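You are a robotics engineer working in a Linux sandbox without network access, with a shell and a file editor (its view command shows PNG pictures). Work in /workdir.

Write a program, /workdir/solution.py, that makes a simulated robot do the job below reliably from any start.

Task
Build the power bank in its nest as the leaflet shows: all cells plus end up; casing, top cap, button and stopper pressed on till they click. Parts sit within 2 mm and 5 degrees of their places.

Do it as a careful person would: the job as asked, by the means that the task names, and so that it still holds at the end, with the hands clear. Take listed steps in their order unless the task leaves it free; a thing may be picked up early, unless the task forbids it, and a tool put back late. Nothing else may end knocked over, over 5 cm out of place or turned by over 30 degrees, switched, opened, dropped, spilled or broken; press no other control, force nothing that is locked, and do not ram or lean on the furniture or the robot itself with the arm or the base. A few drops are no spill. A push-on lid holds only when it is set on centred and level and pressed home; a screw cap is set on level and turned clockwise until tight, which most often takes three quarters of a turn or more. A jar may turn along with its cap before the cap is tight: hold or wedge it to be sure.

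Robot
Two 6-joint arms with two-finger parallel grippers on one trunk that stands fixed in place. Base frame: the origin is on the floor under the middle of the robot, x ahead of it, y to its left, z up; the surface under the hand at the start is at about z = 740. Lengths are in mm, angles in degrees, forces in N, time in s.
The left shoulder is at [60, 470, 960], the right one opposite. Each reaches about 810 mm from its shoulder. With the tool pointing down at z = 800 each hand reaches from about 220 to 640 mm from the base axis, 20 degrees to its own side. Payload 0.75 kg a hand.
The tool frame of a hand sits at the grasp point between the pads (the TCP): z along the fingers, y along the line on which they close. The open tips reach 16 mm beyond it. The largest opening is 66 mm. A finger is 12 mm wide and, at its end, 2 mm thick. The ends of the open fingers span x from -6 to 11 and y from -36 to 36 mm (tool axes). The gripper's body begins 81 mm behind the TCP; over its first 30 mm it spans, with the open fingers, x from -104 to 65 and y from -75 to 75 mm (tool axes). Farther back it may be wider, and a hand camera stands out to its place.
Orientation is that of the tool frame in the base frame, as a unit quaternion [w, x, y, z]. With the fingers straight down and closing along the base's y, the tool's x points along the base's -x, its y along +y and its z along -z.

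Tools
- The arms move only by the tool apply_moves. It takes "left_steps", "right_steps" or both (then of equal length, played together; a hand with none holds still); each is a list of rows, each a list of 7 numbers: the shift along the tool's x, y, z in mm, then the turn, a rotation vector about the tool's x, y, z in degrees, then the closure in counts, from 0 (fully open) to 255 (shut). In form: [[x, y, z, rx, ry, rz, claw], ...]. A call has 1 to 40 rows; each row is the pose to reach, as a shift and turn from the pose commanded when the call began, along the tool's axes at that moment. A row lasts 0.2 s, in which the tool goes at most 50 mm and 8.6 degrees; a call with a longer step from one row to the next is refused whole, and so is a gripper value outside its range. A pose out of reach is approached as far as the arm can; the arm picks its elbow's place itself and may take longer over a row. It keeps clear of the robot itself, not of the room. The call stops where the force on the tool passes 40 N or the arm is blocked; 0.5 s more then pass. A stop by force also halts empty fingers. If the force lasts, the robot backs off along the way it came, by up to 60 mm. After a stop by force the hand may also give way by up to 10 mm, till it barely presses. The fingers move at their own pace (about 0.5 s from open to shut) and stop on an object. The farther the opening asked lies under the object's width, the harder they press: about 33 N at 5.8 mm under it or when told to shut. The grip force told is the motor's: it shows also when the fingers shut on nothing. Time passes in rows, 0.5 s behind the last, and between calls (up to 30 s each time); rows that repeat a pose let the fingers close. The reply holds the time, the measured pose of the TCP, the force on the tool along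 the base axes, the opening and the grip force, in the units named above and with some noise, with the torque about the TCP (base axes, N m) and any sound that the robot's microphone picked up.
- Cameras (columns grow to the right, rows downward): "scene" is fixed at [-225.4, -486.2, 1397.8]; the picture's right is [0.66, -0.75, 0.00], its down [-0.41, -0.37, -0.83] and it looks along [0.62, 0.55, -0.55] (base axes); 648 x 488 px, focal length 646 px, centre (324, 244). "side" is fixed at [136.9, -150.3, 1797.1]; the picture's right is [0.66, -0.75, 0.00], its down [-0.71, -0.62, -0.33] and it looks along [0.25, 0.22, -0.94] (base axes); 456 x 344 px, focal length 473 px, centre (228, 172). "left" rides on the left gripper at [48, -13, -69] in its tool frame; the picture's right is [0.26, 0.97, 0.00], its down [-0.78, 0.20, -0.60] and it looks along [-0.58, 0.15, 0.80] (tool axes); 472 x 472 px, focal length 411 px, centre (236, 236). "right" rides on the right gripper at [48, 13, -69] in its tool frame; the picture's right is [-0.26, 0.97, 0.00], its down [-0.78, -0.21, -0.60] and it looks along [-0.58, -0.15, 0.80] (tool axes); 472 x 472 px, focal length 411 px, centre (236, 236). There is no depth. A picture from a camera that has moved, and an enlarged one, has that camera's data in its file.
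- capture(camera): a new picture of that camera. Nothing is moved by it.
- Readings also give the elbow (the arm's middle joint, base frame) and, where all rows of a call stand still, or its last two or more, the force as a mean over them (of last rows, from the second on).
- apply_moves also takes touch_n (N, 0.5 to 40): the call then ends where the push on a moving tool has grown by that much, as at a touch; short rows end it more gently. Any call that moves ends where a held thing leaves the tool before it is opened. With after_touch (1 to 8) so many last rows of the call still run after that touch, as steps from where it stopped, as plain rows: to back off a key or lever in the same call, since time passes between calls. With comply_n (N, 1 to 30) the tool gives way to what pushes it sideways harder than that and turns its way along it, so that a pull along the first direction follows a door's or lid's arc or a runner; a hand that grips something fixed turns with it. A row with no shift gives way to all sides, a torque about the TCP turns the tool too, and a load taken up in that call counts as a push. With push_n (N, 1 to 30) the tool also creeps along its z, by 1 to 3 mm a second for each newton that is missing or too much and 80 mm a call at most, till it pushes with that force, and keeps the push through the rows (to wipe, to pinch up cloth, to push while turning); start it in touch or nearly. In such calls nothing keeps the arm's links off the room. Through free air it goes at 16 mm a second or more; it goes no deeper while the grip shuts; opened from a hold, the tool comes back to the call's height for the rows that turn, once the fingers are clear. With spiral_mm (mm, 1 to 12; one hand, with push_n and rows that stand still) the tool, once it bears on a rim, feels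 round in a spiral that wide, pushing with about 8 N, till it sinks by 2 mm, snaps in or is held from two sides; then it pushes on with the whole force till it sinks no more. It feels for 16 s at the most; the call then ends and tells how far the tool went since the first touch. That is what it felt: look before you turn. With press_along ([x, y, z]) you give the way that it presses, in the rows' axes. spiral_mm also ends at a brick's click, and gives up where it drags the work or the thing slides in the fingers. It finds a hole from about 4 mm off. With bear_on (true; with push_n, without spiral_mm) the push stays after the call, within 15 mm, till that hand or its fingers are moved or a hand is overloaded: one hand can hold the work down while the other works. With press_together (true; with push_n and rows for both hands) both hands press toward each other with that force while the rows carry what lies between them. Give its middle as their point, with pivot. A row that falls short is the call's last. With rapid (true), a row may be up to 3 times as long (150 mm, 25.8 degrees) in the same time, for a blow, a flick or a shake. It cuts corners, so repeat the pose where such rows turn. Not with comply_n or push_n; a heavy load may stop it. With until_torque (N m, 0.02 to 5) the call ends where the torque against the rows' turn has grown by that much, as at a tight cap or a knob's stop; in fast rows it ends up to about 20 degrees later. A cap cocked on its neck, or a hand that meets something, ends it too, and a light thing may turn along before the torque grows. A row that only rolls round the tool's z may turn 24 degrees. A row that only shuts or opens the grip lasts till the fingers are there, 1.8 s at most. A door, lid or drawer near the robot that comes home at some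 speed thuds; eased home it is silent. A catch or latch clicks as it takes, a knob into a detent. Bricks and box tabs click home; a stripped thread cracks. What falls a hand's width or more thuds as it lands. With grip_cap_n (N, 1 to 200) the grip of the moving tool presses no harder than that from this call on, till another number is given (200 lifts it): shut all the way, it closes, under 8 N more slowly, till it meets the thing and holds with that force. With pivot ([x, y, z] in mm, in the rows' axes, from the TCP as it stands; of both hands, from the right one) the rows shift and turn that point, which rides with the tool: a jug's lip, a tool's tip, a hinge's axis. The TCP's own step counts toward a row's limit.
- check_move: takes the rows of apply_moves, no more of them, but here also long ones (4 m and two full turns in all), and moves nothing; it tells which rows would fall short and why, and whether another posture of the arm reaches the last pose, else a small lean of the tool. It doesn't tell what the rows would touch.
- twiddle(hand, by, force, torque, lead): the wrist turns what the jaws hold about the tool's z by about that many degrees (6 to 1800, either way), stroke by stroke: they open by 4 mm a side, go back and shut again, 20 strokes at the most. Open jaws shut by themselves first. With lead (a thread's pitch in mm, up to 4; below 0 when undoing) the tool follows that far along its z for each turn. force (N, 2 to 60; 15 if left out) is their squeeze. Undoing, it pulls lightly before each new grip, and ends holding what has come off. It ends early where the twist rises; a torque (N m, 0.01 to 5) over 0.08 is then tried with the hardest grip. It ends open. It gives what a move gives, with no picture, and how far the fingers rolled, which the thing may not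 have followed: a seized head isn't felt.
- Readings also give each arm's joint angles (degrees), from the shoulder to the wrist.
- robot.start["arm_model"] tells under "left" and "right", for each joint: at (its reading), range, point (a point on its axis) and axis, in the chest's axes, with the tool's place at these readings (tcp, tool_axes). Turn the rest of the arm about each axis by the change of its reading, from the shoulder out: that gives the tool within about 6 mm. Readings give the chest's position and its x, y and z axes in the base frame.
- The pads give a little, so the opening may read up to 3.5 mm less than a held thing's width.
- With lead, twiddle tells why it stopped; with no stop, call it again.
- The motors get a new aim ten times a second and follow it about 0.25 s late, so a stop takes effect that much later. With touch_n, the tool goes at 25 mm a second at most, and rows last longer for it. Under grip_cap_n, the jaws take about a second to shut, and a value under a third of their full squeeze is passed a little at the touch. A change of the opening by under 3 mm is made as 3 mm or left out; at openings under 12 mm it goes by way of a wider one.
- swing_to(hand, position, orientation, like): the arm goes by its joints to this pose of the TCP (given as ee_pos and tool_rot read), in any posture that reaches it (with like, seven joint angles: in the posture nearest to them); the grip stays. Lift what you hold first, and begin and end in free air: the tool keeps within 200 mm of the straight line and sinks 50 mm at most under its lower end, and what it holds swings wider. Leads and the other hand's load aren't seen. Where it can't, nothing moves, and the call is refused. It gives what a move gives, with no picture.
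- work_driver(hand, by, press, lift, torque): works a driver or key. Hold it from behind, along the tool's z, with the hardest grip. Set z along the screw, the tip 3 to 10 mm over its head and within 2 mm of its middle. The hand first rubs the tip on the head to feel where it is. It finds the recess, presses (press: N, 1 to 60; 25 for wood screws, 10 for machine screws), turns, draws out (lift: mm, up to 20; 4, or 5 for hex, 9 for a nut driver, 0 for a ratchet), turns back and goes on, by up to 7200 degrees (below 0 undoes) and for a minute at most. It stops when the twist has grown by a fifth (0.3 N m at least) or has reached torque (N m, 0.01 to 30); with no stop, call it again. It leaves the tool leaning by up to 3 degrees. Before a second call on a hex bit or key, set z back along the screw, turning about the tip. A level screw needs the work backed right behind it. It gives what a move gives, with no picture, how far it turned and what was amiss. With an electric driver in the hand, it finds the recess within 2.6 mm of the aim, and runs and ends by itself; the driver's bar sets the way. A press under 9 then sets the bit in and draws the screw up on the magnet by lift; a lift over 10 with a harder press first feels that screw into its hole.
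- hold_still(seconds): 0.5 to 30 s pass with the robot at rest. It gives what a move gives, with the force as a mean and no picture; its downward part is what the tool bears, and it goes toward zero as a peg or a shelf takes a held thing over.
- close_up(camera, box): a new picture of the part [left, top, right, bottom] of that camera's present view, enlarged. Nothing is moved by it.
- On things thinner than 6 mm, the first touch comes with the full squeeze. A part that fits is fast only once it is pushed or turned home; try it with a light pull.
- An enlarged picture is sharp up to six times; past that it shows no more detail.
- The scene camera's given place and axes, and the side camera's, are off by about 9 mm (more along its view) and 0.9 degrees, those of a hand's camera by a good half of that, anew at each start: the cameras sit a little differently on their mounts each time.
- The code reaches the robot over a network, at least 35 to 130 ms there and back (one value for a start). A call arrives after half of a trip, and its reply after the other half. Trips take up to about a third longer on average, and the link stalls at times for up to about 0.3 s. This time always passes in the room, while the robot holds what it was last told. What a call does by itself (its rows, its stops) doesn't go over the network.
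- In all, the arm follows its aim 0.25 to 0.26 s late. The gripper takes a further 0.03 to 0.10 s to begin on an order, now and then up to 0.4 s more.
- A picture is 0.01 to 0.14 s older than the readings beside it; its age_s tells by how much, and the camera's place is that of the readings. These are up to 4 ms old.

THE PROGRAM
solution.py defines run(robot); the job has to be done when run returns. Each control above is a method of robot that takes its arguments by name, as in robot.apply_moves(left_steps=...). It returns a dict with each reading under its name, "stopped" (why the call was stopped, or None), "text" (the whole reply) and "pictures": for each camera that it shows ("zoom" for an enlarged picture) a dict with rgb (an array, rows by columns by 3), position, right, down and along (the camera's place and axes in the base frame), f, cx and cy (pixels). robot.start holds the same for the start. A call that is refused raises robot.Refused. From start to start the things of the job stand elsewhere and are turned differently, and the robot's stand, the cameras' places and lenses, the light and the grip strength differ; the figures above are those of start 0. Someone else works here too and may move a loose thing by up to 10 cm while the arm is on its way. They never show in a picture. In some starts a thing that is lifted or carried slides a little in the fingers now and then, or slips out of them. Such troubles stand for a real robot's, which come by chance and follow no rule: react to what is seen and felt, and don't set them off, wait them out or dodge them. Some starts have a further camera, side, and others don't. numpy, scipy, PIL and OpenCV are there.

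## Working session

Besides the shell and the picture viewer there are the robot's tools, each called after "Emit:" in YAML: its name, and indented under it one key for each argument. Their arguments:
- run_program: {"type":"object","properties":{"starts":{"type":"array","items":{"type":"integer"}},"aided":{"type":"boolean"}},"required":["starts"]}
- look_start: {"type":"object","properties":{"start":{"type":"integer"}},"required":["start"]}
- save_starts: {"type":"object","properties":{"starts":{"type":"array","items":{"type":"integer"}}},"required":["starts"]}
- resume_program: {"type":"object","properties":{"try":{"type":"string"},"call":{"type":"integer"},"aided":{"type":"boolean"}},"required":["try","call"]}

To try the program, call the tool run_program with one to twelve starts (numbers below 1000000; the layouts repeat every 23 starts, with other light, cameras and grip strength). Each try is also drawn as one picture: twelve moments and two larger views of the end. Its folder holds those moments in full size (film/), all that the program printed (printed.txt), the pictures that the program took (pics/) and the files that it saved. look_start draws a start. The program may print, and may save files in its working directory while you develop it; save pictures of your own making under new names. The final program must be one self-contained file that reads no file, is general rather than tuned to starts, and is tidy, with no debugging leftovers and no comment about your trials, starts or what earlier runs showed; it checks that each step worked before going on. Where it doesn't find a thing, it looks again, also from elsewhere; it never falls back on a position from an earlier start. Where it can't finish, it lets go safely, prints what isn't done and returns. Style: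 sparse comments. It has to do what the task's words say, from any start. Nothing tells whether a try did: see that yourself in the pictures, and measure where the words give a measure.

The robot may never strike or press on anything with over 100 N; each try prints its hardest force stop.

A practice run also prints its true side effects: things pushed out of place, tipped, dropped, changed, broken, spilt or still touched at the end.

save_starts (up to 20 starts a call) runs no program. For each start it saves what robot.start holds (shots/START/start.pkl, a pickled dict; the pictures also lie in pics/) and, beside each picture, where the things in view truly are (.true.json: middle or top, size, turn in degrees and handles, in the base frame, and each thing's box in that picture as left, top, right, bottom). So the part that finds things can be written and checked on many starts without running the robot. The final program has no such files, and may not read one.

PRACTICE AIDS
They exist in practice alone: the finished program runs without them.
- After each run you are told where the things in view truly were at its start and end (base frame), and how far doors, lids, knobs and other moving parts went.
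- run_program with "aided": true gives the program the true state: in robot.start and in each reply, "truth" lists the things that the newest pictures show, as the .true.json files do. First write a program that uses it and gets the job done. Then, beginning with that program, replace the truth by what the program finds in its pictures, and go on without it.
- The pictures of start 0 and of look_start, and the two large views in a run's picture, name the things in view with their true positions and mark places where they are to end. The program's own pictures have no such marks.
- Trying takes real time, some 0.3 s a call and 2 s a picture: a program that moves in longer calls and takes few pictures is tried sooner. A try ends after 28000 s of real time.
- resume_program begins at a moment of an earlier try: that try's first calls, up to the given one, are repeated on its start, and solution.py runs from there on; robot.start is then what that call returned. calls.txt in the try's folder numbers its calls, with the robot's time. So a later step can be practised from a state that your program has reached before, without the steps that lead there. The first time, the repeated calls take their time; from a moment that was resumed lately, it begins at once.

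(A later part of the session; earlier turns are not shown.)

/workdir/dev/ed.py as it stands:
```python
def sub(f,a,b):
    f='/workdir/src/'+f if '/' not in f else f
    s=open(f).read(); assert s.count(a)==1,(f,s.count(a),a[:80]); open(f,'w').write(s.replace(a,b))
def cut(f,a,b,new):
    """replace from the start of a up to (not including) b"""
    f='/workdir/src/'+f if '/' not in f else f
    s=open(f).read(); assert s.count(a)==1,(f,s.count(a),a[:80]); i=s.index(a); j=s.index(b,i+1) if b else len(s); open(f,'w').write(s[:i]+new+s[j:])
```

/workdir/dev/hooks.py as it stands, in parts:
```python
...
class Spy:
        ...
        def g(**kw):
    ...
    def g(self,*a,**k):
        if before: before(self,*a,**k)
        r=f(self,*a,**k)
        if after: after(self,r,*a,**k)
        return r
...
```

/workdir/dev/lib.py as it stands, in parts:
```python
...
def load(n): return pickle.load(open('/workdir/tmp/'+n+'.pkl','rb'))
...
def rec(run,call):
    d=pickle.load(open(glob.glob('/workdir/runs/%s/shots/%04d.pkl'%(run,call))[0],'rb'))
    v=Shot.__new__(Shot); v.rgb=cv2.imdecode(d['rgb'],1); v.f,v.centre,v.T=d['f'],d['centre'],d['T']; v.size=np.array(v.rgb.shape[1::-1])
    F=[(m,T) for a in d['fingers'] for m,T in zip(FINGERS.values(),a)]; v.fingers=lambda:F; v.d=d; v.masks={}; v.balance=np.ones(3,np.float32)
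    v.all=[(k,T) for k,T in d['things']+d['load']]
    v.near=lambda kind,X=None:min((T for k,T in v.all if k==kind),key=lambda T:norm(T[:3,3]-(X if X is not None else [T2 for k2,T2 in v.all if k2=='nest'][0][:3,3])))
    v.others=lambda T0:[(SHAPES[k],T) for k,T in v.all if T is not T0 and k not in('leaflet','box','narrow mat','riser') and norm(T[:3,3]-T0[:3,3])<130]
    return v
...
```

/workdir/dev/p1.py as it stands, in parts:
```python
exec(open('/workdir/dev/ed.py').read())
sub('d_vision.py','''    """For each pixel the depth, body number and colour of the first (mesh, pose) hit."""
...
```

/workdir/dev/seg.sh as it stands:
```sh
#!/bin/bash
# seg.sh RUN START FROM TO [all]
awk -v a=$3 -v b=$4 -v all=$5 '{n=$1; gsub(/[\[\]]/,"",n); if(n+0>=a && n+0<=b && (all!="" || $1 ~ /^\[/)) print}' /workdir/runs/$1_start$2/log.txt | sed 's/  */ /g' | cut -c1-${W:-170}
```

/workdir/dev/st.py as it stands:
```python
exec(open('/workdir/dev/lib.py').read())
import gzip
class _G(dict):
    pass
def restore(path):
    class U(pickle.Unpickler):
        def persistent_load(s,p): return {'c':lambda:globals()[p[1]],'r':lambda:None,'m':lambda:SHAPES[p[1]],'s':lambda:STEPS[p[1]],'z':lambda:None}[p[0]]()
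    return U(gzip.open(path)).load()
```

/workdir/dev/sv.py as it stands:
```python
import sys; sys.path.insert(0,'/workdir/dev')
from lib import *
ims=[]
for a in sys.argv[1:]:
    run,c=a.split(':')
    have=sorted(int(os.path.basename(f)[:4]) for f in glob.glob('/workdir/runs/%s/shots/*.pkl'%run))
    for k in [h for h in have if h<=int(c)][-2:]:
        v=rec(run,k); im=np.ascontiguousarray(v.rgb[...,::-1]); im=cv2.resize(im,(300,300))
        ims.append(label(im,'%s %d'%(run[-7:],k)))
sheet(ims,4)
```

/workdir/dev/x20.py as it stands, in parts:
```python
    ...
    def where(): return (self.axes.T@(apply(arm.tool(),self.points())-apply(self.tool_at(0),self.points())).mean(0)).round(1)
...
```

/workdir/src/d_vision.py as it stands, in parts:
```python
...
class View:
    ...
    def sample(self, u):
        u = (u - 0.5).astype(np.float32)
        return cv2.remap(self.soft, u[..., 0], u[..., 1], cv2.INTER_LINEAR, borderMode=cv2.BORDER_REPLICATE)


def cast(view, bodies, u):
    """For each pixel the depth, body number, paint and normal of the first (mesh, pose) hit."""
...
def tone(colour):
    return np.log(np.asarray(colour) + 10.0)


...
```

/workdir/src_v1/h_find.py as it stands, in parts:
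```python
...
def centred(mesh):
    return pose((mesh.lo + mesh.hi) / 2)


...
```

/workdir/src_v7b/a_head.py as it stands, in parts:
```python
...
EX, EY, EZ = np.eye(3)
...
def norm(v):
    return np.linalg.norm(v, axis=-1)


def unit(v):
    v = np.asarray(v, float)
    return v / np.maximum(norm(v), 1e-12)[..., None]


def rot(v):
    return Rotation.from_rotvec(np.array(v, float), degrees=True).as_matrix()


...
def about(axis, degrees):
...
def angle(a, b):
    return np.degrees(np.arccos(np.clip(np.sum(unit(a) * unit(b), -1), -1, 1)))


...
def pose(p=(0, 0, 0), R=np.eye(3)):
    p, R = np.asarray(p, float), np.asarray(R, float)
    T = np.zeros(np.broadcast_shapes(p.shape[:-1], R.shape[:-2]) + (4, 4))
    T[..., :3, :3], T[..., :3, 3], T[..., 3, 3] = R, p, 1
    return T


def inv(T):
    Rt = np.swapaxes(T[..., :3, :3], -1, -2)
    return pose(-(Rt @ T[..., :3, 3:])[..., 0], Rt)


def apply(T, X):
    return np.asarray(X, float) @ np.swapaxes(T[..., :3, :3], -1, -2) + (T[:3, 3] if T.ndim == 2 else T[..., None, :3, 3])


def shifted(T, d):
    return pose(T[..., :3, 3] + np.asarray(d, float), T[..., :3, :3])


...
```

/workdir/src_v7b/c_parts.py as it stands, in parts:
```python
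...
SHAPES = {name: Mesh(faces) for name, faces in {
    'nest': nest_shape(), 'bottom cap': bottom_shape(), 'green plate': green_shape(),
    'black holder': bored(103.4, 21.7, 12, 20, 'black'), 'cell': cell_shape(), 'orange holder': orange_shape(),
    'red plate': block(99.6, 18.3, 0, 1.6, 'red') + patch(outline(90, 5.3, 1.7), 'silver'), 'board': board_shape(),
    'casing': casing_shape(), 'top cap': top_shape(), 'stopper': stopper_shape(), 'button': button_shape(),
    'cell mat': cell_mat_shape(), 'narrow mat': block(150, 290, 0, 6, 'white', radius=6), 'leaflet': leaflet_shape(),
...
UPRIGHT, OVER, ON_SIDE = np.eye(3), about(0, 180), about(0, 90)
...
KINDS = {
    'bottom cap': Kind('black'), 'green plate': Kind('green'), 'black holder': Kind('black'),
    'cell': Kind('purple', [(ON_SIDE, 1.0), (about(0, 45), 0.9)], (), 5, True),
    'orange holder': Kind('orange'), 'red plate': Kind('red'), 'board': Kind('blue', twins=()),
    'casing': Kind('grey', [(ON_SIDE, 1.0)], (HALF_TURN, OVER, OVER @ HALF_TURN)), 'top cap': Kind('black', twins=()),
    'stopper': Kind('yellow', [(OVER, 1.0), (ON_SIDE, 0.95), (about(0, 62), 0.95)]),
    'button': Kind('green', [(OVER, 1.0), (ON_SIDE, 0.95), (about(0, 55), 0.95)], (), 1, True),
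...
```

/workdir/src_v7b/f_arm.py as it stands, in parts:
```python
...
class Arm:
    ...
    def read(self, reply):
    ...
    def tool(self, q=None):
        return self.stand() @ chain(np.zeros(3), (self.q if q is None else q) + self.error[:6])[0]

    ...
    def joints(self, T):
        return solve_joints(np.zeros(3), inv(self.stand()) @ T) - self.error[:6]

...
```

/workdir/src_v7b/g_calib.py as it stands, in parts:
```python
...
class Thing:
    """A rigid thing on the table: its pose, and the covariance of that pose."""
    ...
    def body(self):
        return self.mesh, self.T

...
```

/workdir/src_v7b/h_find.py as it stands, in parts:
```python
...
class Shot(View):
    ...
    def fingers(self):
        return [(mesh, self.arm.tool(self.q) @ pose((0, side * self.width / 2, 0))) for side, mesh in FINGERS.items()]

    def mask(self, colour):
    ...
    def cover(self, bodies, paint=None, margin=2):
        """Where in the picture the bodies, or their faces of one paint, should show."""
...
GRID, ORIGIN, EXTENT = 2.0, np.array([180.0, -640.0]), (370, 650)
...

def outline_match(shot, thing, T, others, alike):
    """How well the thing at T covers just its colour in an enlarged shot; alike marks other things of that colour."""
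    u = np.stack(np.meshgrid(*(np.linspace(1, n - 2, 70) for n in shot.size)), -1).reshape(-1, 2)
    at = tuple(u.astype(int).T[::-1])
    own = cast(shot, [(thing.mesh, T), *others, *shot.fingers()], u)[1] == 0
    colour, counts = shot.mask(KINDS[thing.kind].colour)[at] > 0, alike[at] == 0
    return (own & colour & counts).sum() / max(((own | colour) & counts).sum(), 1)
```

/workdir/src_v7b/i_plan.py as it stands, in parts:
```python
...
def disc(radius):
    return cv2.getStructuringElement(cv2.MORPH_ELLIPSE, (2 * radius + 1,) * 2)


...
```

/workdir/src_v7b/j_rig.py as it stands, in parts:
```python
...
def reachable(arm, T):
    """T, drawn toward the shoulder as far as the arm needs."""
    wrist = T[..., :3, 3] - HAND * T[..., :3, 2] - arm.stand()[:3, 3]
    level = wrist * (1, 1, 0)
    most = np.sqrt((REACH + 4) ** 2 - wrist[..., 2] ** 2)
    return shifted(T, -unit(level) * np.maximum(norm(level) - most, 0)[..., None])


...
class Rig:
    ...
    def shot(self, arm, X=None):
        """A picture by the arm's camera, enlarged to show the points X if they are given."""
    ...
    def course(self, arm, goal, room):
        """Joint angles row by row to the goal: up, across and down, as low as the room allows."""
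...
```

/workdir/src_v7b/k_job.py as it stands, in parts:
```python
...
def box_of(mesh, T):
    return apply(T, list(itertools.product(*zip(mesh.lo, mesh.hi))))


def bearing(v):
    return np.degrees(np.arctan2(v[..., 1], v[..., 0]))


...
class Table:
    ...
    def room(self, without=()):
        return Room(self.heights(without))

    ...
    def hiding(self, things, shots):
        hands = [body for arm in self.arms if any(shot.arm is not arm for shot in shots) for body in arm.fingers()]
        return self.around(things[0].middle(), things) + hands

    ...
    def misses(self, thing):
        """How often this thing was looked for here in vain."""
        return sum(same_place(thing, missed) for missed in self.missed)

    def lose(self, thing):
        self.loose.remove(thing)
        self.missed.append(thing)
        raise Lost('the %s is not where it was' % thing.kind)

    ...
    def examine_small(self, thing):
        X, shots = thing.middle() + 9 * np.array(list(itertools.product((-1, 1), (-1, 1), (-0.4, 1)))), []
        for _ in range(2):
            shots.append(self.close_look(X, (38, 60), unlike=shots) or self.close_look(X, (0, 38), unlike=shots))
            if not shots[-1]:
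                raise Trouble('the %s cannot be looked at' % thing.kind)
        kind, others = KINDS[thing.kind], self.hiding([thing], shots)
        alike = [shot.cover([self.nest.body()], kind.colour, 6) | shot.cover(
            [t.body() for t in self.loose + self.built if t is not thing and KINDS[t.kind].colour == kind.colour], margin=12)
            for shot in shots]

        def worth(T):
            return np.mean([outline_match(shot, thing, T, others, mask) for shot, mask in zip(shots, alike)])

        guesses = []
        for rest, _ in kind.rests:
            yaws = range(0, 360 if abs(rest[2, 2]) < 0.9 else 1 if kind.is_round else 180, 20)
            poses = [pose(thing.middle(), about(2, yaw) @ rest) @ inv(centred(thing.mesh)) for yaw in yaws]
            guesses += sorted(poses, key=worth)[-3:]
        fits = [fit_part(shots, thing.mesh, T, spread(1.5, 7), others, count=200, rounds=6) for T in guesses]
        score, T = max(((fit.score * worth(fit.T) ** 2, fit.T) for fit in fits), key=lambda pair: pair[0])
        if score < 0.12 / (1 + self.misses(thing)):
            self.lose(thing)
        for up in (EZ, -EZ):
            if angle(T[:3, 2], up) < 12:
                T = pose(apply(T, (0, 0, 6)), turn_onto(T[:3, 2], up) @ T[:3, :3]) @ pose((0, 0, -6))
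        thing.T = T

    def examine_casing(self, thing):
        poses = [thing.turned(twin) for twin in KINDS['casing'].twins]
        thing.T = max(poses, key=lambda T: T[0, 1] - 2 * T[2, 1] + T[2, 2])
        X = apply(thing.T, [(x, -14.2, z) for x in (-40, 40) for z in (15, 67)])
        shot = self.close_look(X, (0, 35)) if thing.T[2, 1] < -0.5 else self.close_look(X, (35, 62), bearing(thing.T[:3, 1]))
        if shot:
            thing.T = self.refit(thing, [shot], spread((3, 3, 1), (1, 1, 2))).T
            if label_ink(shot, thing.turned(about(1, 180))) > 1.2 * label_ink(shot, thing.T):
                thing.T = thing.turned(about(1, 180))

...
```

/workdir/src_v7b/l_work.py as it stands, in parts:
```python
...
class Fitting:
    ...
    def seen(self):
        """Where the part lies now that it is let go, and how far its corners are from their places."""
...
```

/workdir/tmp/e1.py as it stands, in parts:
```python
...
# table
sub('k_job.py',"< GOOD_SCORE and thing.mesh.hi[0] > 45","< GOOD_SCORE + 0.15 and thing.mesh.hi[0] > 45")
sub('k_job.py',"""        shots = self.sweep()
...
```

```bash
cd /workdir; cat > dev/p2.py <<'E'
exec(open('/workdir/dev/ed.py').read())
s=open('/workdir/src/h_find.py').read()
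s=s[:s.index('def outline_match(')]+'''class Portrait:
    """An enlarged shot of a small part, against which poses are tried; alike marks other things of its colour."""

    U = np.stack(np.meshgrid(*[np.linspace(0.02, 0.98, 64)] * 2), -1).reshape(-1, 2)

    def __init__(self, shot, thing, others, alike):
        self.shot, self.mesh, self.u = shot, thing.mesh, self.U * shot.size
        _, labels, _, middles = cv2.connectedComponentsWithStats(shot.mask(KINDS[thing.kind].colour) * (1 - alike))
        sizes = np.bincount(labels.ravel()) / (1 + (3 * norm(middles - shot.size / 2) / shot.size[0]) ** 2)
        self.mask = labels == 1 + np.argmax(np.r_[sizes[1:], 0])
        self.core = cv2.erode(self.mask.astype(np.uint8), disc(int(shot.size[0] / 100)))
        self.screen = np.where(self.at(alike, self.u), 0, cast(shot, [*others, *shot.fingers()], self.u)[0]) + 2
        self.seen = self.u[self.at(self.mask, self.u)]

    def at(self, image, u):
        return image[tuple(np.clip(u, 0, self.shot.size - 1).astype(int).T[::-1])]

    def match(self, T):
        """How well the part at T explains outline and shading, and the shift that centres it on what is seen."""
        depth, _, _, facing = cast(self.shot, [(self.mesh, T)], self.u)
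        own = depth < self.screen
        if min(own.sum(), len(self.seen)) < 30:
            return 0.0, np.zeros(3)
        shift = self.seen.mean(0) - self.u[own].mean(0)
        u, facing = self.u[own] + shift, facing[own]
        both, core = self.at(self.mask, u).sum(), self.at(self.core, u) > 0
        if core.sum() < 20:
            return 0.0, np.zeros(3)
        tones = tone(self.shot.sample(u[None, core])[0].max(-1))
        terms = np.c_[facing, (facing[:, :, None] * facing[:, None]).reshape(-1, 9)][core]
        unexplained = np.std(tones - terms @ np.linalg.lstsq(terms, tones, rcond=1e-3)[0]) / (np.std(tones) + 0.05)
        worth = (both / (len(u) + len(self.seen) - both)) ** 3 * (1 - unexplained)
        return worth, self.shot.T[:3, :2] @ shift * depth[own].mean() / self.shot.f


def posed_small(thing, portraits):
    """How well a small part is explained at best, and its pose then."""
    sights = unit([portrait.shot.T[:3, 3] - thing.middle() for portrait in portraits])
    spreading = np.linalg.inv(len(sights) * np.eye(3) - sights.T @ sights + 0.05 * np.eye(3))

    def tried(R, middle):
        worths, shifts = zip(*(portrait.match(pose(middle, R) @ inv(centred(thing.mesh))) for portrait in portraits))
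        return np.prod(worths) ** (1 / len(worths)), R, middle + spreading @ np.sum(shifts, 0)

    middle, guesses = tried(thing.T[:3, :3], thing.middle())[2], []
    for rest, _ in KINDS[thing.kind].rests:
        yaws = range(0, 360 if abs(rest[2, 2]) < 0.9 else 1 if KINDS[thing.kind].is_round else 180, 15)
        best = max((tried(about(2, yaw) @ rest, middle) for yaw in yaws), key=lambda guess: guess[0])
        for turn in (6, 3):
            best = max((tried(about(2, yaw) @ best[1], best[2]) for yaw in (-turn, 0, turn)), key=lambda guess: guess[0])
        guesses.append(best)
    return guesses
'''
open('/workdir/src/h_find.py','w').write(s)
E
python3 dev/p2.py; cat > dev/t_small.py <<'E'
import sys; sys.path.insert(0,'/workdir/dev')
from lib import *
D=pickle.load(open('/workdir/tmp/small.pkl','rb'))
k=int(sys.argv[1]); out=[]
sel=[d for i,d in enumerate(D) if d[4]['tilt']>10 or i%3==0]
for run,cs,kind,old,tr in sel[k::2]:
    V=[rec(run,c) for c in cs]; T=V[0].near(kind); thing=Thing(kind,T); O=V[0].others(T); t0=time.time()
    for v in V: v.balance=np.asarray(v.d['balance'],np.float32)
    col=KINDS[kind].colour
    P=[Portrait(v,thing,O,v.cover([(SHAPES['nest'],v.near('nest'))],col,6)|v.cover([(SHAPES[a],X) for a,X in v.all if a in KINDS and a!=kind and KINDS[a].colour==col],margin=12)) for v in V]
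    G=posed_small(thing,P); b=max(G,key=lambda g:g[0]); tilt=angle(b[1][:,2],EZ)
    print(run,cs[1],kind[0],'true',tr['tilt'],tr['yaw'],'got %.0f %.0f'%(tilt,bearing(b[1][:,0])),np.array([g[0] for g in G]),(b[2]-tr['centre']).round(1),'BAD' if abs(tilt-tr['tilt'])>15 else '','%.1fs'%(time.time()-t0))
E
for k in 0 1; do OMP_NUM_THREADS=1 timeout 300 python3 dev/t_small.py $k > tmp/s$k.txt 2>&1 & done; wait; cat tmp/s0.txt tmp/s1.txt | sort -k3,3 -k5,5n | cut -c1-130
```

```text
032_start24 53 b true 0 -132.0 got 0 0 [0.75 0.44 0.36 0.35] [-0.6  0.7 -0.4]  0.2s
032_start43 50 b true 0 8.0 got 0 -3 [0.62 0.41 0.38 0.3 ] [ 1.5 -1.2  0.6]  0.2s
034_start10 64 b true 0 -158.0 got 0 3 [0.76 0.42 0.31 0.33] [-5.7  7.  -0.5]  0.2s
034_start11 76 b true 0 60.0 got 0 3 [0.11 0.09 0.07 0.1 ] [ 4.8 -3.  -3.4]  0.2s
034_start24 53 b true 0 -132.0 got 0 3 [0.76 0.42 0.36 0.35] [-0.4  1.4 -0.4]  0.2s
034_start32 52 b true 0 -70.0 got 0 -3 [0.47 0.32 0.29 0.28] [-2.9 -5.7  0.7]  0.2s
034_start4 81 b true 0 -51.0 got 0 -6 [0.12 0.09 0.1  0.09] [ 0.6 -0.8 -2.2]  0.2s
035_start31 55 b true 0 -174.0 got 0 3 [0.75 0.44 0.33 0.34] [-1.9 -1.   0.1]  0.2s
035_start38 47 b true 0 -36.0 got 0 -6 [0.8  0.41 0.3  0.28] [5.7 1.2 0.2]  0.2s
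035_start39 50 b true 0 -111.0 got 0 0 [0.63 0.33 0.44 0.42] [-1.   0.6 -0. ]  0.2s
035_start42 47 b true 0 -11.0 got 0 3 [0.75 0.44 0.31 0.39] [-3.3 -2.2 -0.8]  0.2s
035_start44 56 b true 0 -8.0 got 0 0 [0.74 0.4  0.29 0.36] [-1.4  2.6  0.6]  0.2s
035_start45 54 b true 0 -51.0 got 0 3 [0.7  0.4  0.33 0.39] [ 3.   3.6 -0. ]  0.2s
035_start66 47 b true 0 8.0 got 0 0 [0.68 0.4  0.35 0.33] [ 2.1 -0.6  0.1]  0.2s
037_start72 52 b true 0 -30.0 got 0 3 [0.61 0.31 0.32 0.29] [-7.8 -3.4  0.7]  0.2s
037_start81 49 b true 0 -101.0 got 0 0 [0.76 0.41 0.31 0.27] [-5.7 -1.  -0.7]  0.2s
037_start84 51 b true 0 -36.0 got 0 9 [0.8  0.42 0.29 0.25] [ 4.9  1.2 -0.1]  0.2s
037_start88 53 b true 0 -11.0 got 0 -6 [0.14 0.1  0.11 0.1 ] [-3.1 -3.2 -2.5]  0.2s
032_start28 122 b true 90 -8.0 got 90 171 [0.26 0.16 0.67 0.27] [ 3.3 -3.4 -0.7]  0.2s
032_start28 1493 b true 90 61.0 got 90 -117 [0.27 0.2  0.51 0.28] [ 3.3 -2.2  0.8]  0.2s
032_start28 54 b true 90 -8.0 got 90 174 [0.22 0.16 0.64 0.23] [ 3.1 -3.4 -0.4]  0.3s
034_start28 54 b true 90 -8.0 got 90 174 [0.22 0.15 0.64 0.19] [ 3.6 -3.7 -0.1]  0.3s
034_start28 695 b true 90 -45.0 got 90 132 [0.2  0.14 0.64 0.23] [ 4.5 -2.4  0.3]  0.2s
037_start87 108 b true 90 48.0 got 90 48 [0.28 0.19 0.49 0.25] [-1.5  1.3 -0.7]  0.2s
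037_start87 143 b true 90 174.0 got 90 -6 [0.19 0.14 0.58 0.24] [-0.9  1.6 -0.9]  0.2s
037_start87 84 b true 90 48.0 got 90 48 [0.28 0.2  0.49 0.24] [-1.7  1.6 -0.5]  0.2s
032_start40 50 b true 180 -43.0 got 180 6 [0.43 0.53 0.24 0.28] [-3.4 -1.2 -0.2]  0.3s
035_start63 49 b true 180 -43.0 got 180 -9 [0.42 0.57 0.22 0.29] [-2.4 -2.5 -0.2]  0.2s
035_start63 804 b true 180 -42.0 got 180 -9 [0.47 0.58 0.23 0.27] [-1.5 -2.2 -0.2]  0.2s
037_start86 50 b true 180 -43.0 got 180 -3 [0.41 0.53 0.24 0.26] [-1.9 -2.3  0.3]  0.3s
032_start23 48 s true 0 -174.0 got 0 6 [0.71 0.29 0.3  0.25] [-6.  -4.8  0. ]  0.3s
032_start32 50 s true 0 -111.0 got 0 69 [0.7  0.29 0.37 0.25] [-3.1 -4.2  0.1]  0.3s
032_start36 52 s true 0 179.0 got 0 -3 [0.73 0.18 0.37 0.25] [-4.9 -0.1 -0.7]  0.3s
034_start23 46 s true 0 -174.0 got 0 6 [0.68 0.27 0.29 0.19] [-6.  -4.6 -0.3]  0.3s
034_start3 45 s true 0 78.0 got 0 78 [0.7  0.2  0.33 0.23] [-8.9 -2.8 -0.1]  0.3s
034_start30 49 s true 0 -82.0 got 0 99 [0.72 0.35 0.36 0.41] [-2.6  0.9 -0.9]  0.3s
035_start37 48 s true 0 104.0 got 0 102 [0.61 0.23 0.34 0.31] [-0.8 -4.8 -0.9]  0.3s
035_start41 47 s true 0 22.0 got 0 21 [0.68 0.14 0.25 0.2 ] [-1.9  1.8 -0.4]  0.3s
037_start87 48 s true 0 22.0 got 0 21 [0.72 0.22 0.29 0.14] [-1.2  1.7 -0.1]  0.3s
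037_start90 79 s true 0 -166.0 got 0 15 [0.68 0.25 0.28 0.24] [-3.9  3.  -1. ]  0.3s
032_start40 54 s true 59 -8.0 got 62 123 [0.19 0.13 0.2  0.21] [-4.6 -1.9  0.7]  0.3s
035_start63 53 s true 59 -8.0 got 90 111 [0.2  0.14 0.2  0.15] [-3.3 -1.4  0.3] BAD 0.3s
037_start86 54 s true 59 -8.0 got 90 51 [0.16 0.09 0.17 0.12] [-2.6  0.2  1.3] BAD 0.3s
037_start86 77 s true 59 -8.0 got 90 153 [0.19 0.1  0.19 0.11] [-3.5 -2.3  0.9] BAD 0.3s
037_start85 55 s true 60 1.0 got 0 3 [0.68 0.31 0.23 0.17] [-1.6  6.5  1. ] BAD 0.3s
034_start6 52 s true 90 177.0 got 90 177 [0.31 0.19 0.56 0.28] [-1.9  0.3  0. ]  0.3s
034_start8 413 s true 90 106.0 got 90 108 [0.3  0.2  0.54 0.29] [-2.5 -0.8  0.2]  0.3s
034_start8 458 s true 90 102.0 got 90 102 [0.34 0.25 0.5  0.33] [-2.4 -0.1  0.2]  0.3s
035_start38 731 s true 90 -44.0 got 90 -42 [0.28 0.19 0.55 0.28] [3.1 1.5 0.3]  0.3s
037_start72 749 s true 90 -89.0 got 90 90 [0.34 0.27 0.57 0.37] [-3.5 -4.1  0.6]  0.3s
037_start72 771 s true 90 -60.0 got 90 120 [0.4  0.19 0.69 0.27] [-2.9 -3.9  0.2]  0.3s
037_start85 765 s true 90 7.0 got 90 6 [0.35 0.2  0.62 0.24] [-2.1 -0.3  0.4]  0.3s
037_start89 843 s true 90 -113.0 got 90 -114 [0.46 0.22 0.64 0.27] [2.6 0.2 0.4]  0.3s
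037_start72 721 s true 97 -86.0 got 0 -9 [0. 0. 0. 0.] [-39.8 -59.4  -0.5] BAD 0.2s
034_start8 51 s true 180 73.0 got 180 72 [0.37 0.47 0.22 0.22] [-2.2  0.3 -0.4]  0.3s
035_start31 49 s true 180 73.0 got 180 72 [0.12 0.24 0.15 0.13] [-3.1  0.3  0.8]  0.3s
035_start38 54 s true 180 -51.0 got 180 129 [0.39 0.51 0.23 0.27] [ 4.2 -0.2 -0.2]  0.3s
037_start77 52 s true 180 73.0 got 180 72 [0.35 0.54 0.26 0.3 ] [-1.4 -0.6 -0.7]  0.3s
037_start77 82 s true 180 -105.0 got 180 75 [0.34 0.48 0.24 0.22] [-1.3 -0.4 -0.3]  0.3s
037_start84 56 s true 180 -51.0 got 180 129 [0.38 0.52 0.2  0.19] [3.1 0.9 0.1]  0.3s
```

```bash
cd /workdir; OMP_NUM_THREADS=1 timeout 100 python3 dev/sv.py 034_start11:76 034_start4:81 037_start88:53 035_start31:49 035_start63:53 037_start85:55; grep -h "stopper" runs/037_start85/log.txt | grep -v STOCK | grep TRUE | head -4 | cut -c1-200; python3 - <<'E'
import pickle
for c in (52,55):
    print([t for t in pickle.load(open('/workdir/runs/037_start85/shots/%04d.pkl'%c,'rb'))['truth'] if 'stopper' in t['name']])
E
```

```text
[55] EXAMINED stopper [291.7   2.6 745.9] yaw -179.4 tilt 0.0 TRUE [293, -4, 745] yaw 1 tilt 60
[737] locate stopper s0.00 n90 moved [0. 0. 0. 0. 0. 0.] [291.7   2.6 745.9] yaw 0.6 tilt 0.0 TRUE [290, -61, 745] yaw 7 tilt 90
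[765] EXAMINED stopper [287.8 -61.3 745.6] yaw 6.8 tilt 88.8 TRUE [290, -61, 745] yaw 7 tilt 90
[769] locate stopper s0.87 n95 moved [ 0.3  0.3 -0.3 -0.5 -0.5  0. ] [288.1 -60.9 745.3] yaw 6.9 tilt 88.2 TRUE [290, -61, 745] yaw 7 tilt 90
[{'name': 'dust stopper', 'centre': [293.0, 3.0, 746.0], 'size': [17.0, 10.0, 12.0], 'yaw': 1.0, 'tilt': 0, 'foot_top_z': [740.0, 752.0]}]
[{'name': 'dust stopper', 'centre': [293.0, -4.0, 745.0], 'size': [17.0, 10.0, 12.0], 'yaw': 1.0, 'tilt': 60, 'foot_top_z': [738.0, 752.0]}]
```

View /workdir/tmp/m1.png

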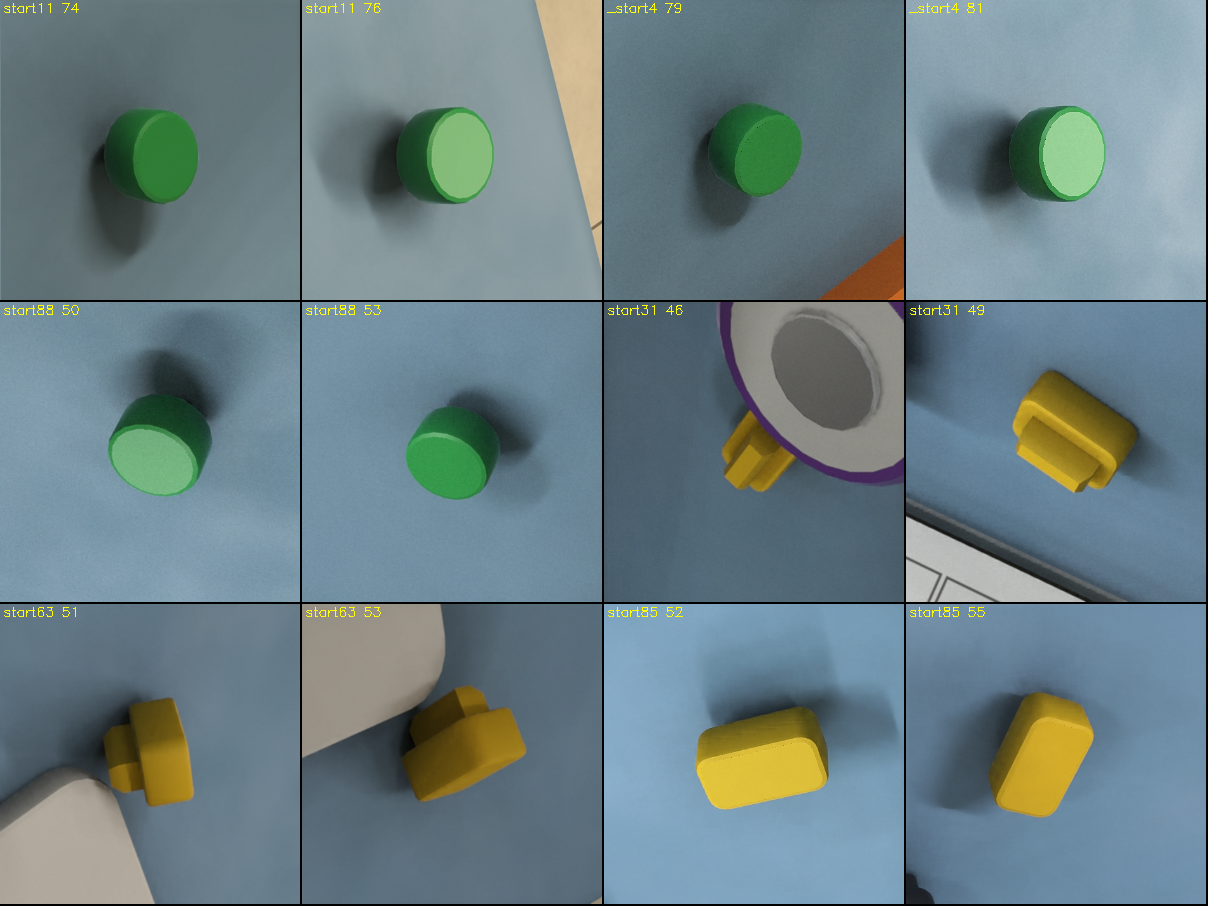

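```bash
cd /workdir; cat > dev/p3.py <<'E'
exec(open('/workdir/dev/ed.py').read())
s=open('/workdir/src/h_find.py').read()
s=s[:s.index('def posed_small(')]+'''ANY_TURNS = Rotation.random(500, 0).as_matrix()


def posed_small(thing, portraits):
    """How well a small part is explained at best, and its pose then; the ways it likes to lie are preferred."""
    sights = unit([portrait.shot.T[:3, 3] - thing.middle() for portrait in portraits])
    spreading = np.linalg.inv(len(sights) * np.eye(3) - sights.T @ sights + 0.05 * np.eye(3))

    def best_of(turns, middle):
        guesses = []
        for R in turns:
            worths, shifts = zip(*(portrait.match(pose(middle, R) @ inv(centred(thing.mesh))) for portrait in portraits))
            guesses.append((np.prod(worths) ** (1 / len(worths)), R, middle + spreading @ np.sum(shifts, 0)))
        return sorted(guesses, key=lambda guess: -guess[0])

    def refined(guess, axes, likely):
        for size in (9, 9, 5, 3):
            guess = best_of(rot(size * np.r_[[(0, 0, 0)], axes, -axes]) @ guess[1], guess[2])[0]
        return likely * guess[0], pose(guess[2], guess[1]) @ inv(centred(thing.mesh))

    middle, spins = best_of([thing.T[:3, :3]], thing.middle())[0][2], about(2, np.arange(0, 360, 20))
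    found = [refined(best_of(spins @ rest, middle)[0], EZ[None], 1) for rest in (UPRIGHT, OVER, ON_SIDE)]
    if max(worth for worth, _ in found) < 0.45:
        found += [refined(guess, np.eye(3), 0.8) for guess in best_of(ANY_TURNS, middle)[:6]]
    return max(found, key=lambda pair: pair[0])
'''
open('/workdir/src/h_find.py','w').write(s)
sub('h_find.py','''        _, labels, _, middles = cv2.connectedComponentsWithStats(shot.mask(KINDS[thing.kind].colour) * (1 - alike))
''','''        mask = shot.mask(KINDS[thing.kind].colour) * (1 - alike)
        cv2.drawContours(mask, cv2.findContours(mask, cv2.RETR_EXTERNAL, cv2.CHAIN_APPROX_SIMPLE)[0], -1, 1, cv2.FILLED)
        _, labels, _, middles = cv2.connectedComponentsWithStats(mask)
''')
sub('c_parts.py',"(about(0, 62), 0.95)]","(about(1, 59), 0.95)]")
cut('k_job.py','''        kind, others = KINDS[thing.kind], self.hiding([thing], shots)''','''    def examine_casing''','''        colour, others = KINDS[thing.kind].colour, self.hiding([thing], shots)
        alike = [t.body() for t in self.loose + self.built if t is not thing and KINDS[t.kind].colour == colour]
        worth, T = posed_small(thing, [Portrait(shot, thing, others, shot.cover([self.nest.body()], colour, 6) | shot.cover(alike, margin=12))
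                                       for shot in shots])
        if worth < 0.2 / (1 + self.misses(thing)):
            self.lose(thing)
        thing.T = T

''')
E
python3 dev/p3.py; sed -i 's/G=posed_small(thing,P); b=max(G,key=lambda g:g\[0\]); tilt/w,X=posed_small(thing,P); G=[[w]]; b=(w,X[:3,:3],apply(X,(0,0,6))); tilt/' dev/t_small.py; for k in 0 1; do OMP_NUM_THREADS=1 timeout 300 python3 dev/t_small.py $k > tmp/s$k.txt 2>&1 & done; wait; cat tmp/s0.txt tmp/s1.txt | sort -k3,3 -k5,5n | cut -c1-130 | awk '$5>10 || $0 !~ /\[0\.[5-9]/'
```

```text
034_start32 52 b true 0 -70.0 got 0 -57 [0.46] [-2.9 -5.8  0.7]  0.3s
032_start28 122 b true 90 -8.0 got 90 171 [0.63] [ 3.3 -3.4 -0.6]  0.3s
032_start28 1493 b true 90 61.0 got 90 -115 [0.52] [ 3.2 -2.1  0.9]  0.3s
032_start28 54 b true 90 -8.0 got 90 176 [0.65] [ 3.1 -3.4 -0.3]  0.3s
034_start28 54 b true 90 -8.0 got 90 171 [0.61] [ 3.5 -3.7 -0.1]  0.3s
034_start28 695 b true 90 -45.0 got 90 131 [0.64] [ 4.5 -2.4  0.2]  0.3s
037_start87 108 b true 90 48.0 got 90 52 [0.45] [-1.7  1.2 -0.7]  0.3s
037_start87 143 b true 90 174.0 got 90 -7 [0.61] [-1.   1.6 -0.8]  0.3s
037_start87 84 b true 90 48.0 got 90 47 [0.46] [-1.6  1.6 -0.5]  0.3s
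032_start40 50 b true 180 -43.0 got 180 140 [0.54] [-3.4 -1.2 -0.2]  0.3s
035_start63 49 b true 180 -43.0 got 180 -121 [0.58] [-2.3 -2.5 -0.2]  0.3s
035_start63 804 b true 180 -42.0 got 180 -167 [0.58] [-1.5 -2.2 -0.2]  0.3s
037_start86 50 b true 180 -43.0 got 180 37 [0.53] [-1.9 -2.3  0.2]  0.3s
032_start40 54 s true 59 -8.0 got 57 -6 [0.42] [-2.3 -1.3  0.1]  2.1s
035_start63 53 s true 59 -8.0 got 57 -6 [0.34] [-1.7 -1.3 -0.8]  1.9s
037_start86 54 s true 59 -8.0 got 56 -8 [0.34] [-1.5 -0.4 -0. ]  1.8s
037_start86 77 s true 59 -8.0 got 58 -6 [0.42] [-1.3 -0.9  0.3]  1.9s
037_start85 55 s true 60 1.0 got 0 -177 [0.68] [-1.6  6.5  1. ] BAD 0.3s
034_start6 52 s true 90 177.0 got 90 178 [0.58] [-1.9  0.3 -0. ]  0.3s
034_start8 413 s true 90 106.0 got 90 109 [0.54] [-2.4 -0.8  0.1]  0.3s
034_start8 458 s true 90 102.0 got 90 103 [0.52] [-2.3 -0.1  0.2]  0.3s
035_start38 731 s true 90 -44.0 got 90 -42 [0.56] [3.2 1.5 0.3]  0.3s
037_start72 749 s true 90 -89.0 got 90 91 [0.58] [-3.5 -4.2  0.6]  0.3s
037_start72 771 s true 90 -60.0 got 90 120 [0.7] [-2.9 -3.9  0.2]  0.3s
037_start85 765 s true 90 7.0 got 90 6 [0.61] [-2.1 -0.3  0.4]  0.3s
037_start89 843 s true 90 -113.0 got 90 -114 [0.65] [2.6 0.2 0.4]  0.3s
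037_start72 721 s true 97 -86.0 got 0 0 [0.] [-39.7 -59.4  -0.6] BAD 1.7s
034_start8 51 s true 180 73.0 got 180 76 [0.46] [-2.3  0.2 -0.5]  0.3s
035_start31 49 s true 180 73.0 got 180 73 [0.24] [-3.2  0.4  0.9]  1.8s
035_start38 54 s true 180 -51.0 got 180 -51 [0.52] [ 4.2 -0.2 -0.2]  0.3s
037_start77 52 s true 180 73.0 got 180 74 [0.54] [-1.4 -0.6 -0.8]  0.3s
037_start77 82 s true 180 -105.0 got 180 76 [0.48] [-1.3 -0.4 -0.2]  0.3s
037_start84 56 s true 180 -51.0 got 180 -51 [0.51] [3.1 0.9 0.1]  0.3s
```

```bash
cd /workdir; ls runs/037_start77/st | tr '\n' ' ' | cut -c1-400; echo; W=150 dev/seg.sh 037 77 630 636 all; cat > dev/t77.py <<'E'
import sys; sys.path.insert(0,'/workdir/dev')
exec(open('/workdir/dev/st.py').read())
job=restore('/workdir/runs/037_start77/st/0631.pkl'); leg=job.leg; arm=leg.arm
arm.q=arm.joints(shifted(arm.tool(),25*EZ))
path=job.rig.course(arm,arm.joints(reachable(arm,shifted(leg.end,25*EZ)@inv(arm.grasp))),job.room())
for k,q in enumerate(path):
    T=arm.tool(q)@arm.grasp; print(k,arm.tool(q)[:3,3].round(),apply(T,(0,0,41)).round(),'low %.0f'%box_of(arm.load.mesh,T)[:,2].min())
r=np.flatnonzero(job.area.any(1)); c=np.flatnonzero(job.area.any(0)); print(ORIGIN[0]+GRID*r[[0,-1]],ORIGIN[1]+GRID*c[[0,-1]])
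E
OMP_NUM_THREADS=1 timeout 100 python3 dev/t77.py
```

```text
0000.pkl 0043.pkl 0047.pkl 0052.pkl 0054.pkl 0058.pkl 0068.pkl 0077.pkl 0082.pkl 0093.pkl 0119.pkl 0130.pkl 0185.pkl 0196.pkl 0219.pkl 0228.pkl 0249.pkl 0260.pkl 0280.pkl 0289.pkl 0317.pkl 0328.pkl 0348.pkl 0372.pkl 0376.pkl 0399.pkl 0403.pkl 0406.pkl 0416.pkl 0426.pkl 0435.pkl 0456.pkl 0466.pkl 0490.pkl 0508.pkl 0529.pkl 0540.pkl 0560.pkl 0569.pkl 0572.pkl 0573.pkl 0596.pkl 0598.pkl 0607.pkl 0616

 630 t913 r n1 [322.3, -28.6, 759.4] F [0.2, -1.6, -0.7] w 14.8 0.1 
 631 t914 r n1 [322.7, -28.3, 759.8] F [-0.2, 1.0, 0.0] w 0.6 32.9 {'grip_cap_n': 200}
[631] GRIPPED 0.6 32.9 want 1.1
 632 t916 r n5 [322.2, -28.8, 783.4] F [2.4, 4.6, -4.3] w 0.6 33.0 
[633] locate casing s0.54 n84 moved [ 1.5 1.3 0.1 -0.3 0. -0. ] [336.1 43.3 779.3] yaw 120.5 tilt 90.4 TRUE [339, 45, 779] yaw -59 tilt 90
[633] PUT casing
 634 t920 r n35 [401.6, -154.4, 952.1] F [-0.4, 0.7, 1.3] w 0.0 25.8 EXTRA heard: thud | stopped in row 16 (right hand): the held thing left the tool;
[634] TROUBLE Trouble('the arm was stopped: stopped in row 16 (right hand): the held thing left the tool; the commanded pose is now the measured one')
 635 t921 r n0 [401.4, -154.5, 952.0] F [0.3, -0.5, -1.4] w 0.0 25.5 EXTRA heard: thud, thud
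[635] TROUBLE Lost('the casing has slipped out') in ['deliver']
 636 t923 r n6 [409.5, -27.4, 892.0] F [-4.7, -5.4, 0.9] w 66.1 0.0 
0 [325. -27. 800.] [335.  43. 794.] low 778
1 [325. -27. 813.] [335.  43. 808.] low 792
2 [325. -27. 827.] [335.  43. 821.] low 805
3 [325. -27. 857.] [335.  43. 851.] low 835
4 [325. -27. 887.] [335.  43. 881.] low 865
5 [325. -27. 917.] [335.  43. 911.] low 895
6 [325. -27. 947.] [335.  43. 941.] low 925
7 [325. -27. 977.] [335.  43. 971.] low 955
8 [ 325.  -27. 1007.] [ 335.   43. 1001.] low 985
9 [350. -57. 992.] [366.  11. 981.] low 964
10 [371. -89. 978.] [392. -23. 962.] low 940
11 [ 388. -121.  965.] [413. -58. 944.] low 918
12 [ 401. -154.  953.] [429. -94. 928.] low 897
13 [ 410. -186.  942.] [ 440. -130.  912.] low 877
14 [ 416. -218.  932.] [ 447. -165.  898.] low 859
15 [ 418. -248.  924.] [ 450. -198.  885.] low 843
16 [ 417. -277.  916.] [ 449. -230.  874.] low 829
17 [ 414. -304.  910.] [ 446. -260.  865.] low 817
18 [ 409. -330.  906.] [ 439. -287.  858.] low 808
19 [ 403. -353.  902.] [ 431. -312.  852.] low 801
20 [ 395. -374.  900.] [ 421. -333.  849.] low 796
21 [ 386. -393.  899.] [ 410. -353.  847.] low 794
22 [ 377. -410.  900.] [ 399. -369.  847.] low 795
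23 [ 367. -426.  902.] [ 388. -383.  849.] low 798
24 [ 358. -440.  905.] [ 378. -396.  853.] low 804
25 [ 349. -452.  909.] [ 369. -406.  859.] low 812
26 [ 341. -464.  914.] [ 361. -415.  867.] low 822
27 [ 333. -475.  920.] [ 354. -424.  876.] low 835
28 [ 333. -475.  890.] [ 354. -424.  846.] low 805
29 [ 333. -475.  877.] [ 354. -424.  833.] low 792
30 [ 333. -475.  864.] [ 354. -424.  819.] low 778
31 [ 333. -475.  850.] [ 354. -424.  806.] low 765
[260. 818.] [-510.  402.]
```

```bash
cd /workdir; for s in 72 78 81 85 88 89 91 84; do echo == $s; awk '/BUILT casing/{f=1} /BUILT top cap/{f=0} f' runs/037_start$s/log.txt | grep "^\[" | grep "LOOK\|SEEN\|SETTLE\|ENTERED\|PRESSED\|TROUBLE\|STEER\|PICK" | sed 's/top cap //' | cut -c1-110 | awk '/LOOK/{ if ($4 ~ /^\[[0-6]\./ || $4=="[") print; next} {print}' ; done | head -100
```

```text
== 72
[536] PICK right cost 5.3 last at [12.   0.   6.7] z [-0.64  0.   -0.77] 43.0 43.0
[566] LOOK h [4.8 4.7 5.5 5.4] off [[0.8, 0.6], [-0.0, 0.5]]
[581] STEER miss 2.4
[585] LOOK h [4.6 4.6 4.3 4.4] off [[-0.2, -0.2], [1.9, 1.9]]
[585] ENTERED 5.2 [4.6 4.6 4.3 4.4] low 4.3
[590] SEEN z [5.4 7.4 3.6 5.6] xy [[-1.1, 1.6], [-1.2, 1.7]] TRUE [491, 76, 841] yaw -90 tilt 5
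[590] SETTLE top cap
[607] SEEN z [5.1 7.9 3.3 6.1] xy [[-1.2, 1.2], [-1.2, 1.4]] TRUE [491, 76, 841] yaw -90 tilt 5
[607] SETTLE top cap
[622] SEEN z [5.  7.8 3.3 6.2] xy [[-1.2, 1.4], [-1.2, 1.3]] TRUE [491, 76, 841] yaw -90 tilt 5
[622] SETTLE top cap
[638] SEEN z [2.2 1.7 2.3 1.9] xy [[-0.1, -0.2], [-0.0, -0.3]] TRUE [490, 75, 838] yaw -90 tilt 0
[655] PRESSED False
== 78
[653] PICK right cost 3.5 last at [0.  0.  4.8] z [-0.26  0.   -0.97] 43.0 43.0
[679] LOOK h [1.1 2.2 1.4 2.5] off [[0.2, 0.2], [0.7, 0.5]]
[679] ENTERED 5.2 [1.1 2.2 1.4 2.5] low 1.6
[684] SEEN z [2.4 1.9 2.2 1.7] xy [[-0.2, 0.0], [-0.2, 0.1]] TRUE [490, -25, 838] yaw -90 tilt 0
[699] PRESSED False
== 81
[618] PICK right cost 6.5 ASIDE [396.  98. 740.] at [-12.    0.    6.4] z [ 0.57 -0.   -0.82] 43.0 43.0
[636] PICK left cost 2.8 last at [0.  0.  5.6] z [ 0.42 -0.   -0.91] 43.0 43.0
[665] LOOK h [3.9 3.7 3.1 2.9] off [[-0.0, -0.1], [-0.2, -0.0]]
[666] ENTERED 5.2 [3.9 3.6 3.  2.7] low 1.5
[671] SEEN z [2.  1.8 2.1 2. ] xy [[-0.2, 0.1], [-0.2, 0.2]] TRUE [540, 75, 838] yaw -90 tilt 0
[685] PRESSED True
== 85
[576] PICK left cost 3.7 last at [-12.    0.    5.6] z [ 0.42 -0.   -0.91] 43.0 43.0
[609] STEER miss 6.3
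[620] LOOK h [4.  3.8 3.8 3.6] off [[-0.2, -0.2], [-0.6, -0.5]]
[632] LOOK h [2.8 2.8 5.1 5.1] off [[-0.4, -0.4], [-0.5, -0.6]]
[654] LOOK h [5.1 5.1 1.5 1.5] off [[-0.2, -0.2], [-0.2, -0.2]]
[668] LOOK h [4.  4.  3.7 3.6] off [[-0.3, -0.3], [-0.6, -0.6]]
[669] ENTERED 5.2 [4.2 4.1 3.7 3.6] low 2.1
[674] SEEN z [2.  1.9 2.2 2.1] xy [[-0.1, -0.4], [-0.2, -0.4]] TRUE [489, -25, 838] yaw -90 tilt 0
[688] PRESSED True
== 88
[524] PICK right cost 5.4 ASIDE [324.  44. 740.] at [0.  0.  4.8] z [ 0.26 -0.   -0.97] 43.0 43.0
[543] PICK left cost 2.5 last at [0.  0.  3.9] z [ 0.09 -0.   -1.  ] 43.0 43.0
[574] LOOK h [1.1 0.7 4.3 3.8] off [[-0.2, -0.1], [0.3, 0.1]]
[582] LOOK h [2.6 2.2 2.1 1.7] off [[-0.4, -0.3], [0.2, 0.0]]
[583] ENTERED 5.2 [2.4 2.1 1.8 1.4] low 0.9
[588] SEEN z [1.7 1.4 1.7 1.4] xy [[-0.3, 0.6], [-0.2, 0.5]] TRUE [490, 125, 838] yaw -90 tilt 0
[603] PRESSED False
== 89
[691] PICK right cost 3.4 last at [0.  0.  6.7] z [-0.64  0.   -0.77] 43.0 43.0
[719] LOOK h [4.3 4.6 3.3 3.5] off [[0.0, -0.0], [-0.6, -0.4]]
[739] LOOK h [3.9 4.  3.6 3.7] off [[0.4, 0.2], [-0.3, 0.2]]
[740] ENTERED 5.2 [3.9 4.1 3.4 3.6] low 2.1
[745] SEEN z [2.2 1.9 2.3 1.9] xy [[-0.0, -0.3], [-0.1, 0.1]] TRUE [540, -25, 838] yaw -90 tilt 0
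[759] PRESSED True
== 91
[528] PICK right cost 4.4 last at [12.   0.   6.7] z [-0.64  0.   -0.77] 43.0 43.0
[559] LOOK h [5.4 5.2 1.4 1.2] off [[-0.4, -0.7], [-0.0, 0.6]]
[578] LOOK h [1.8 1.1 5.2 4.6] off [[0.5, 0.4], [-0.4, -0.2]]
[588] LOOK h [1.4 0.9 5.3 4.7] off [[0.5, 0.5], [-0.1, -0.3]]
[598] LOOK h [3.4 3.4 2.7 2.7] off [[-0.1, -0.1], [0.3, 0.3]]
[599] ENTERED 5.2 [3.8 3.8 2.3 2.4] low 1.8
[604] SEEN z [2.  1.7 2.  1.6] xy [[0.2, 0.1], [0.2, 0.4]] TRUE [490, 75, 838] yaw -90 tilt 0
[616] PRESSED True
== 84
[634] PICK left cost 2.7 last at [0.  0.  5.2] z [ 0.34 -0.   -0.94] 43.0 43.0
[663] LOOK h [5.  5.1 1.8 1.9] off [[-0.6, -0.6], [-1.1, -1.3]]
[679] LOOK h [5.  5.1 1.9 2.1] off [[0.1, 0.1], [-0.2, -0.5]]
[697] LOOK h [3.6 3.1 2.3 1.7] off [[-0.3, -0.3], [0.3, -0.0]]
[698] ENTERED 5.2 [3.4 2.9 2.3 1.8] low 1.3
[703] SEEN z [1.8 1.7 1.8 1.7] xy [[-0.0, 0.7], [0.1, 0.3]] TRUE [490, 175, 838] yaw -91 tilt 0
[715] PRESSED True
```

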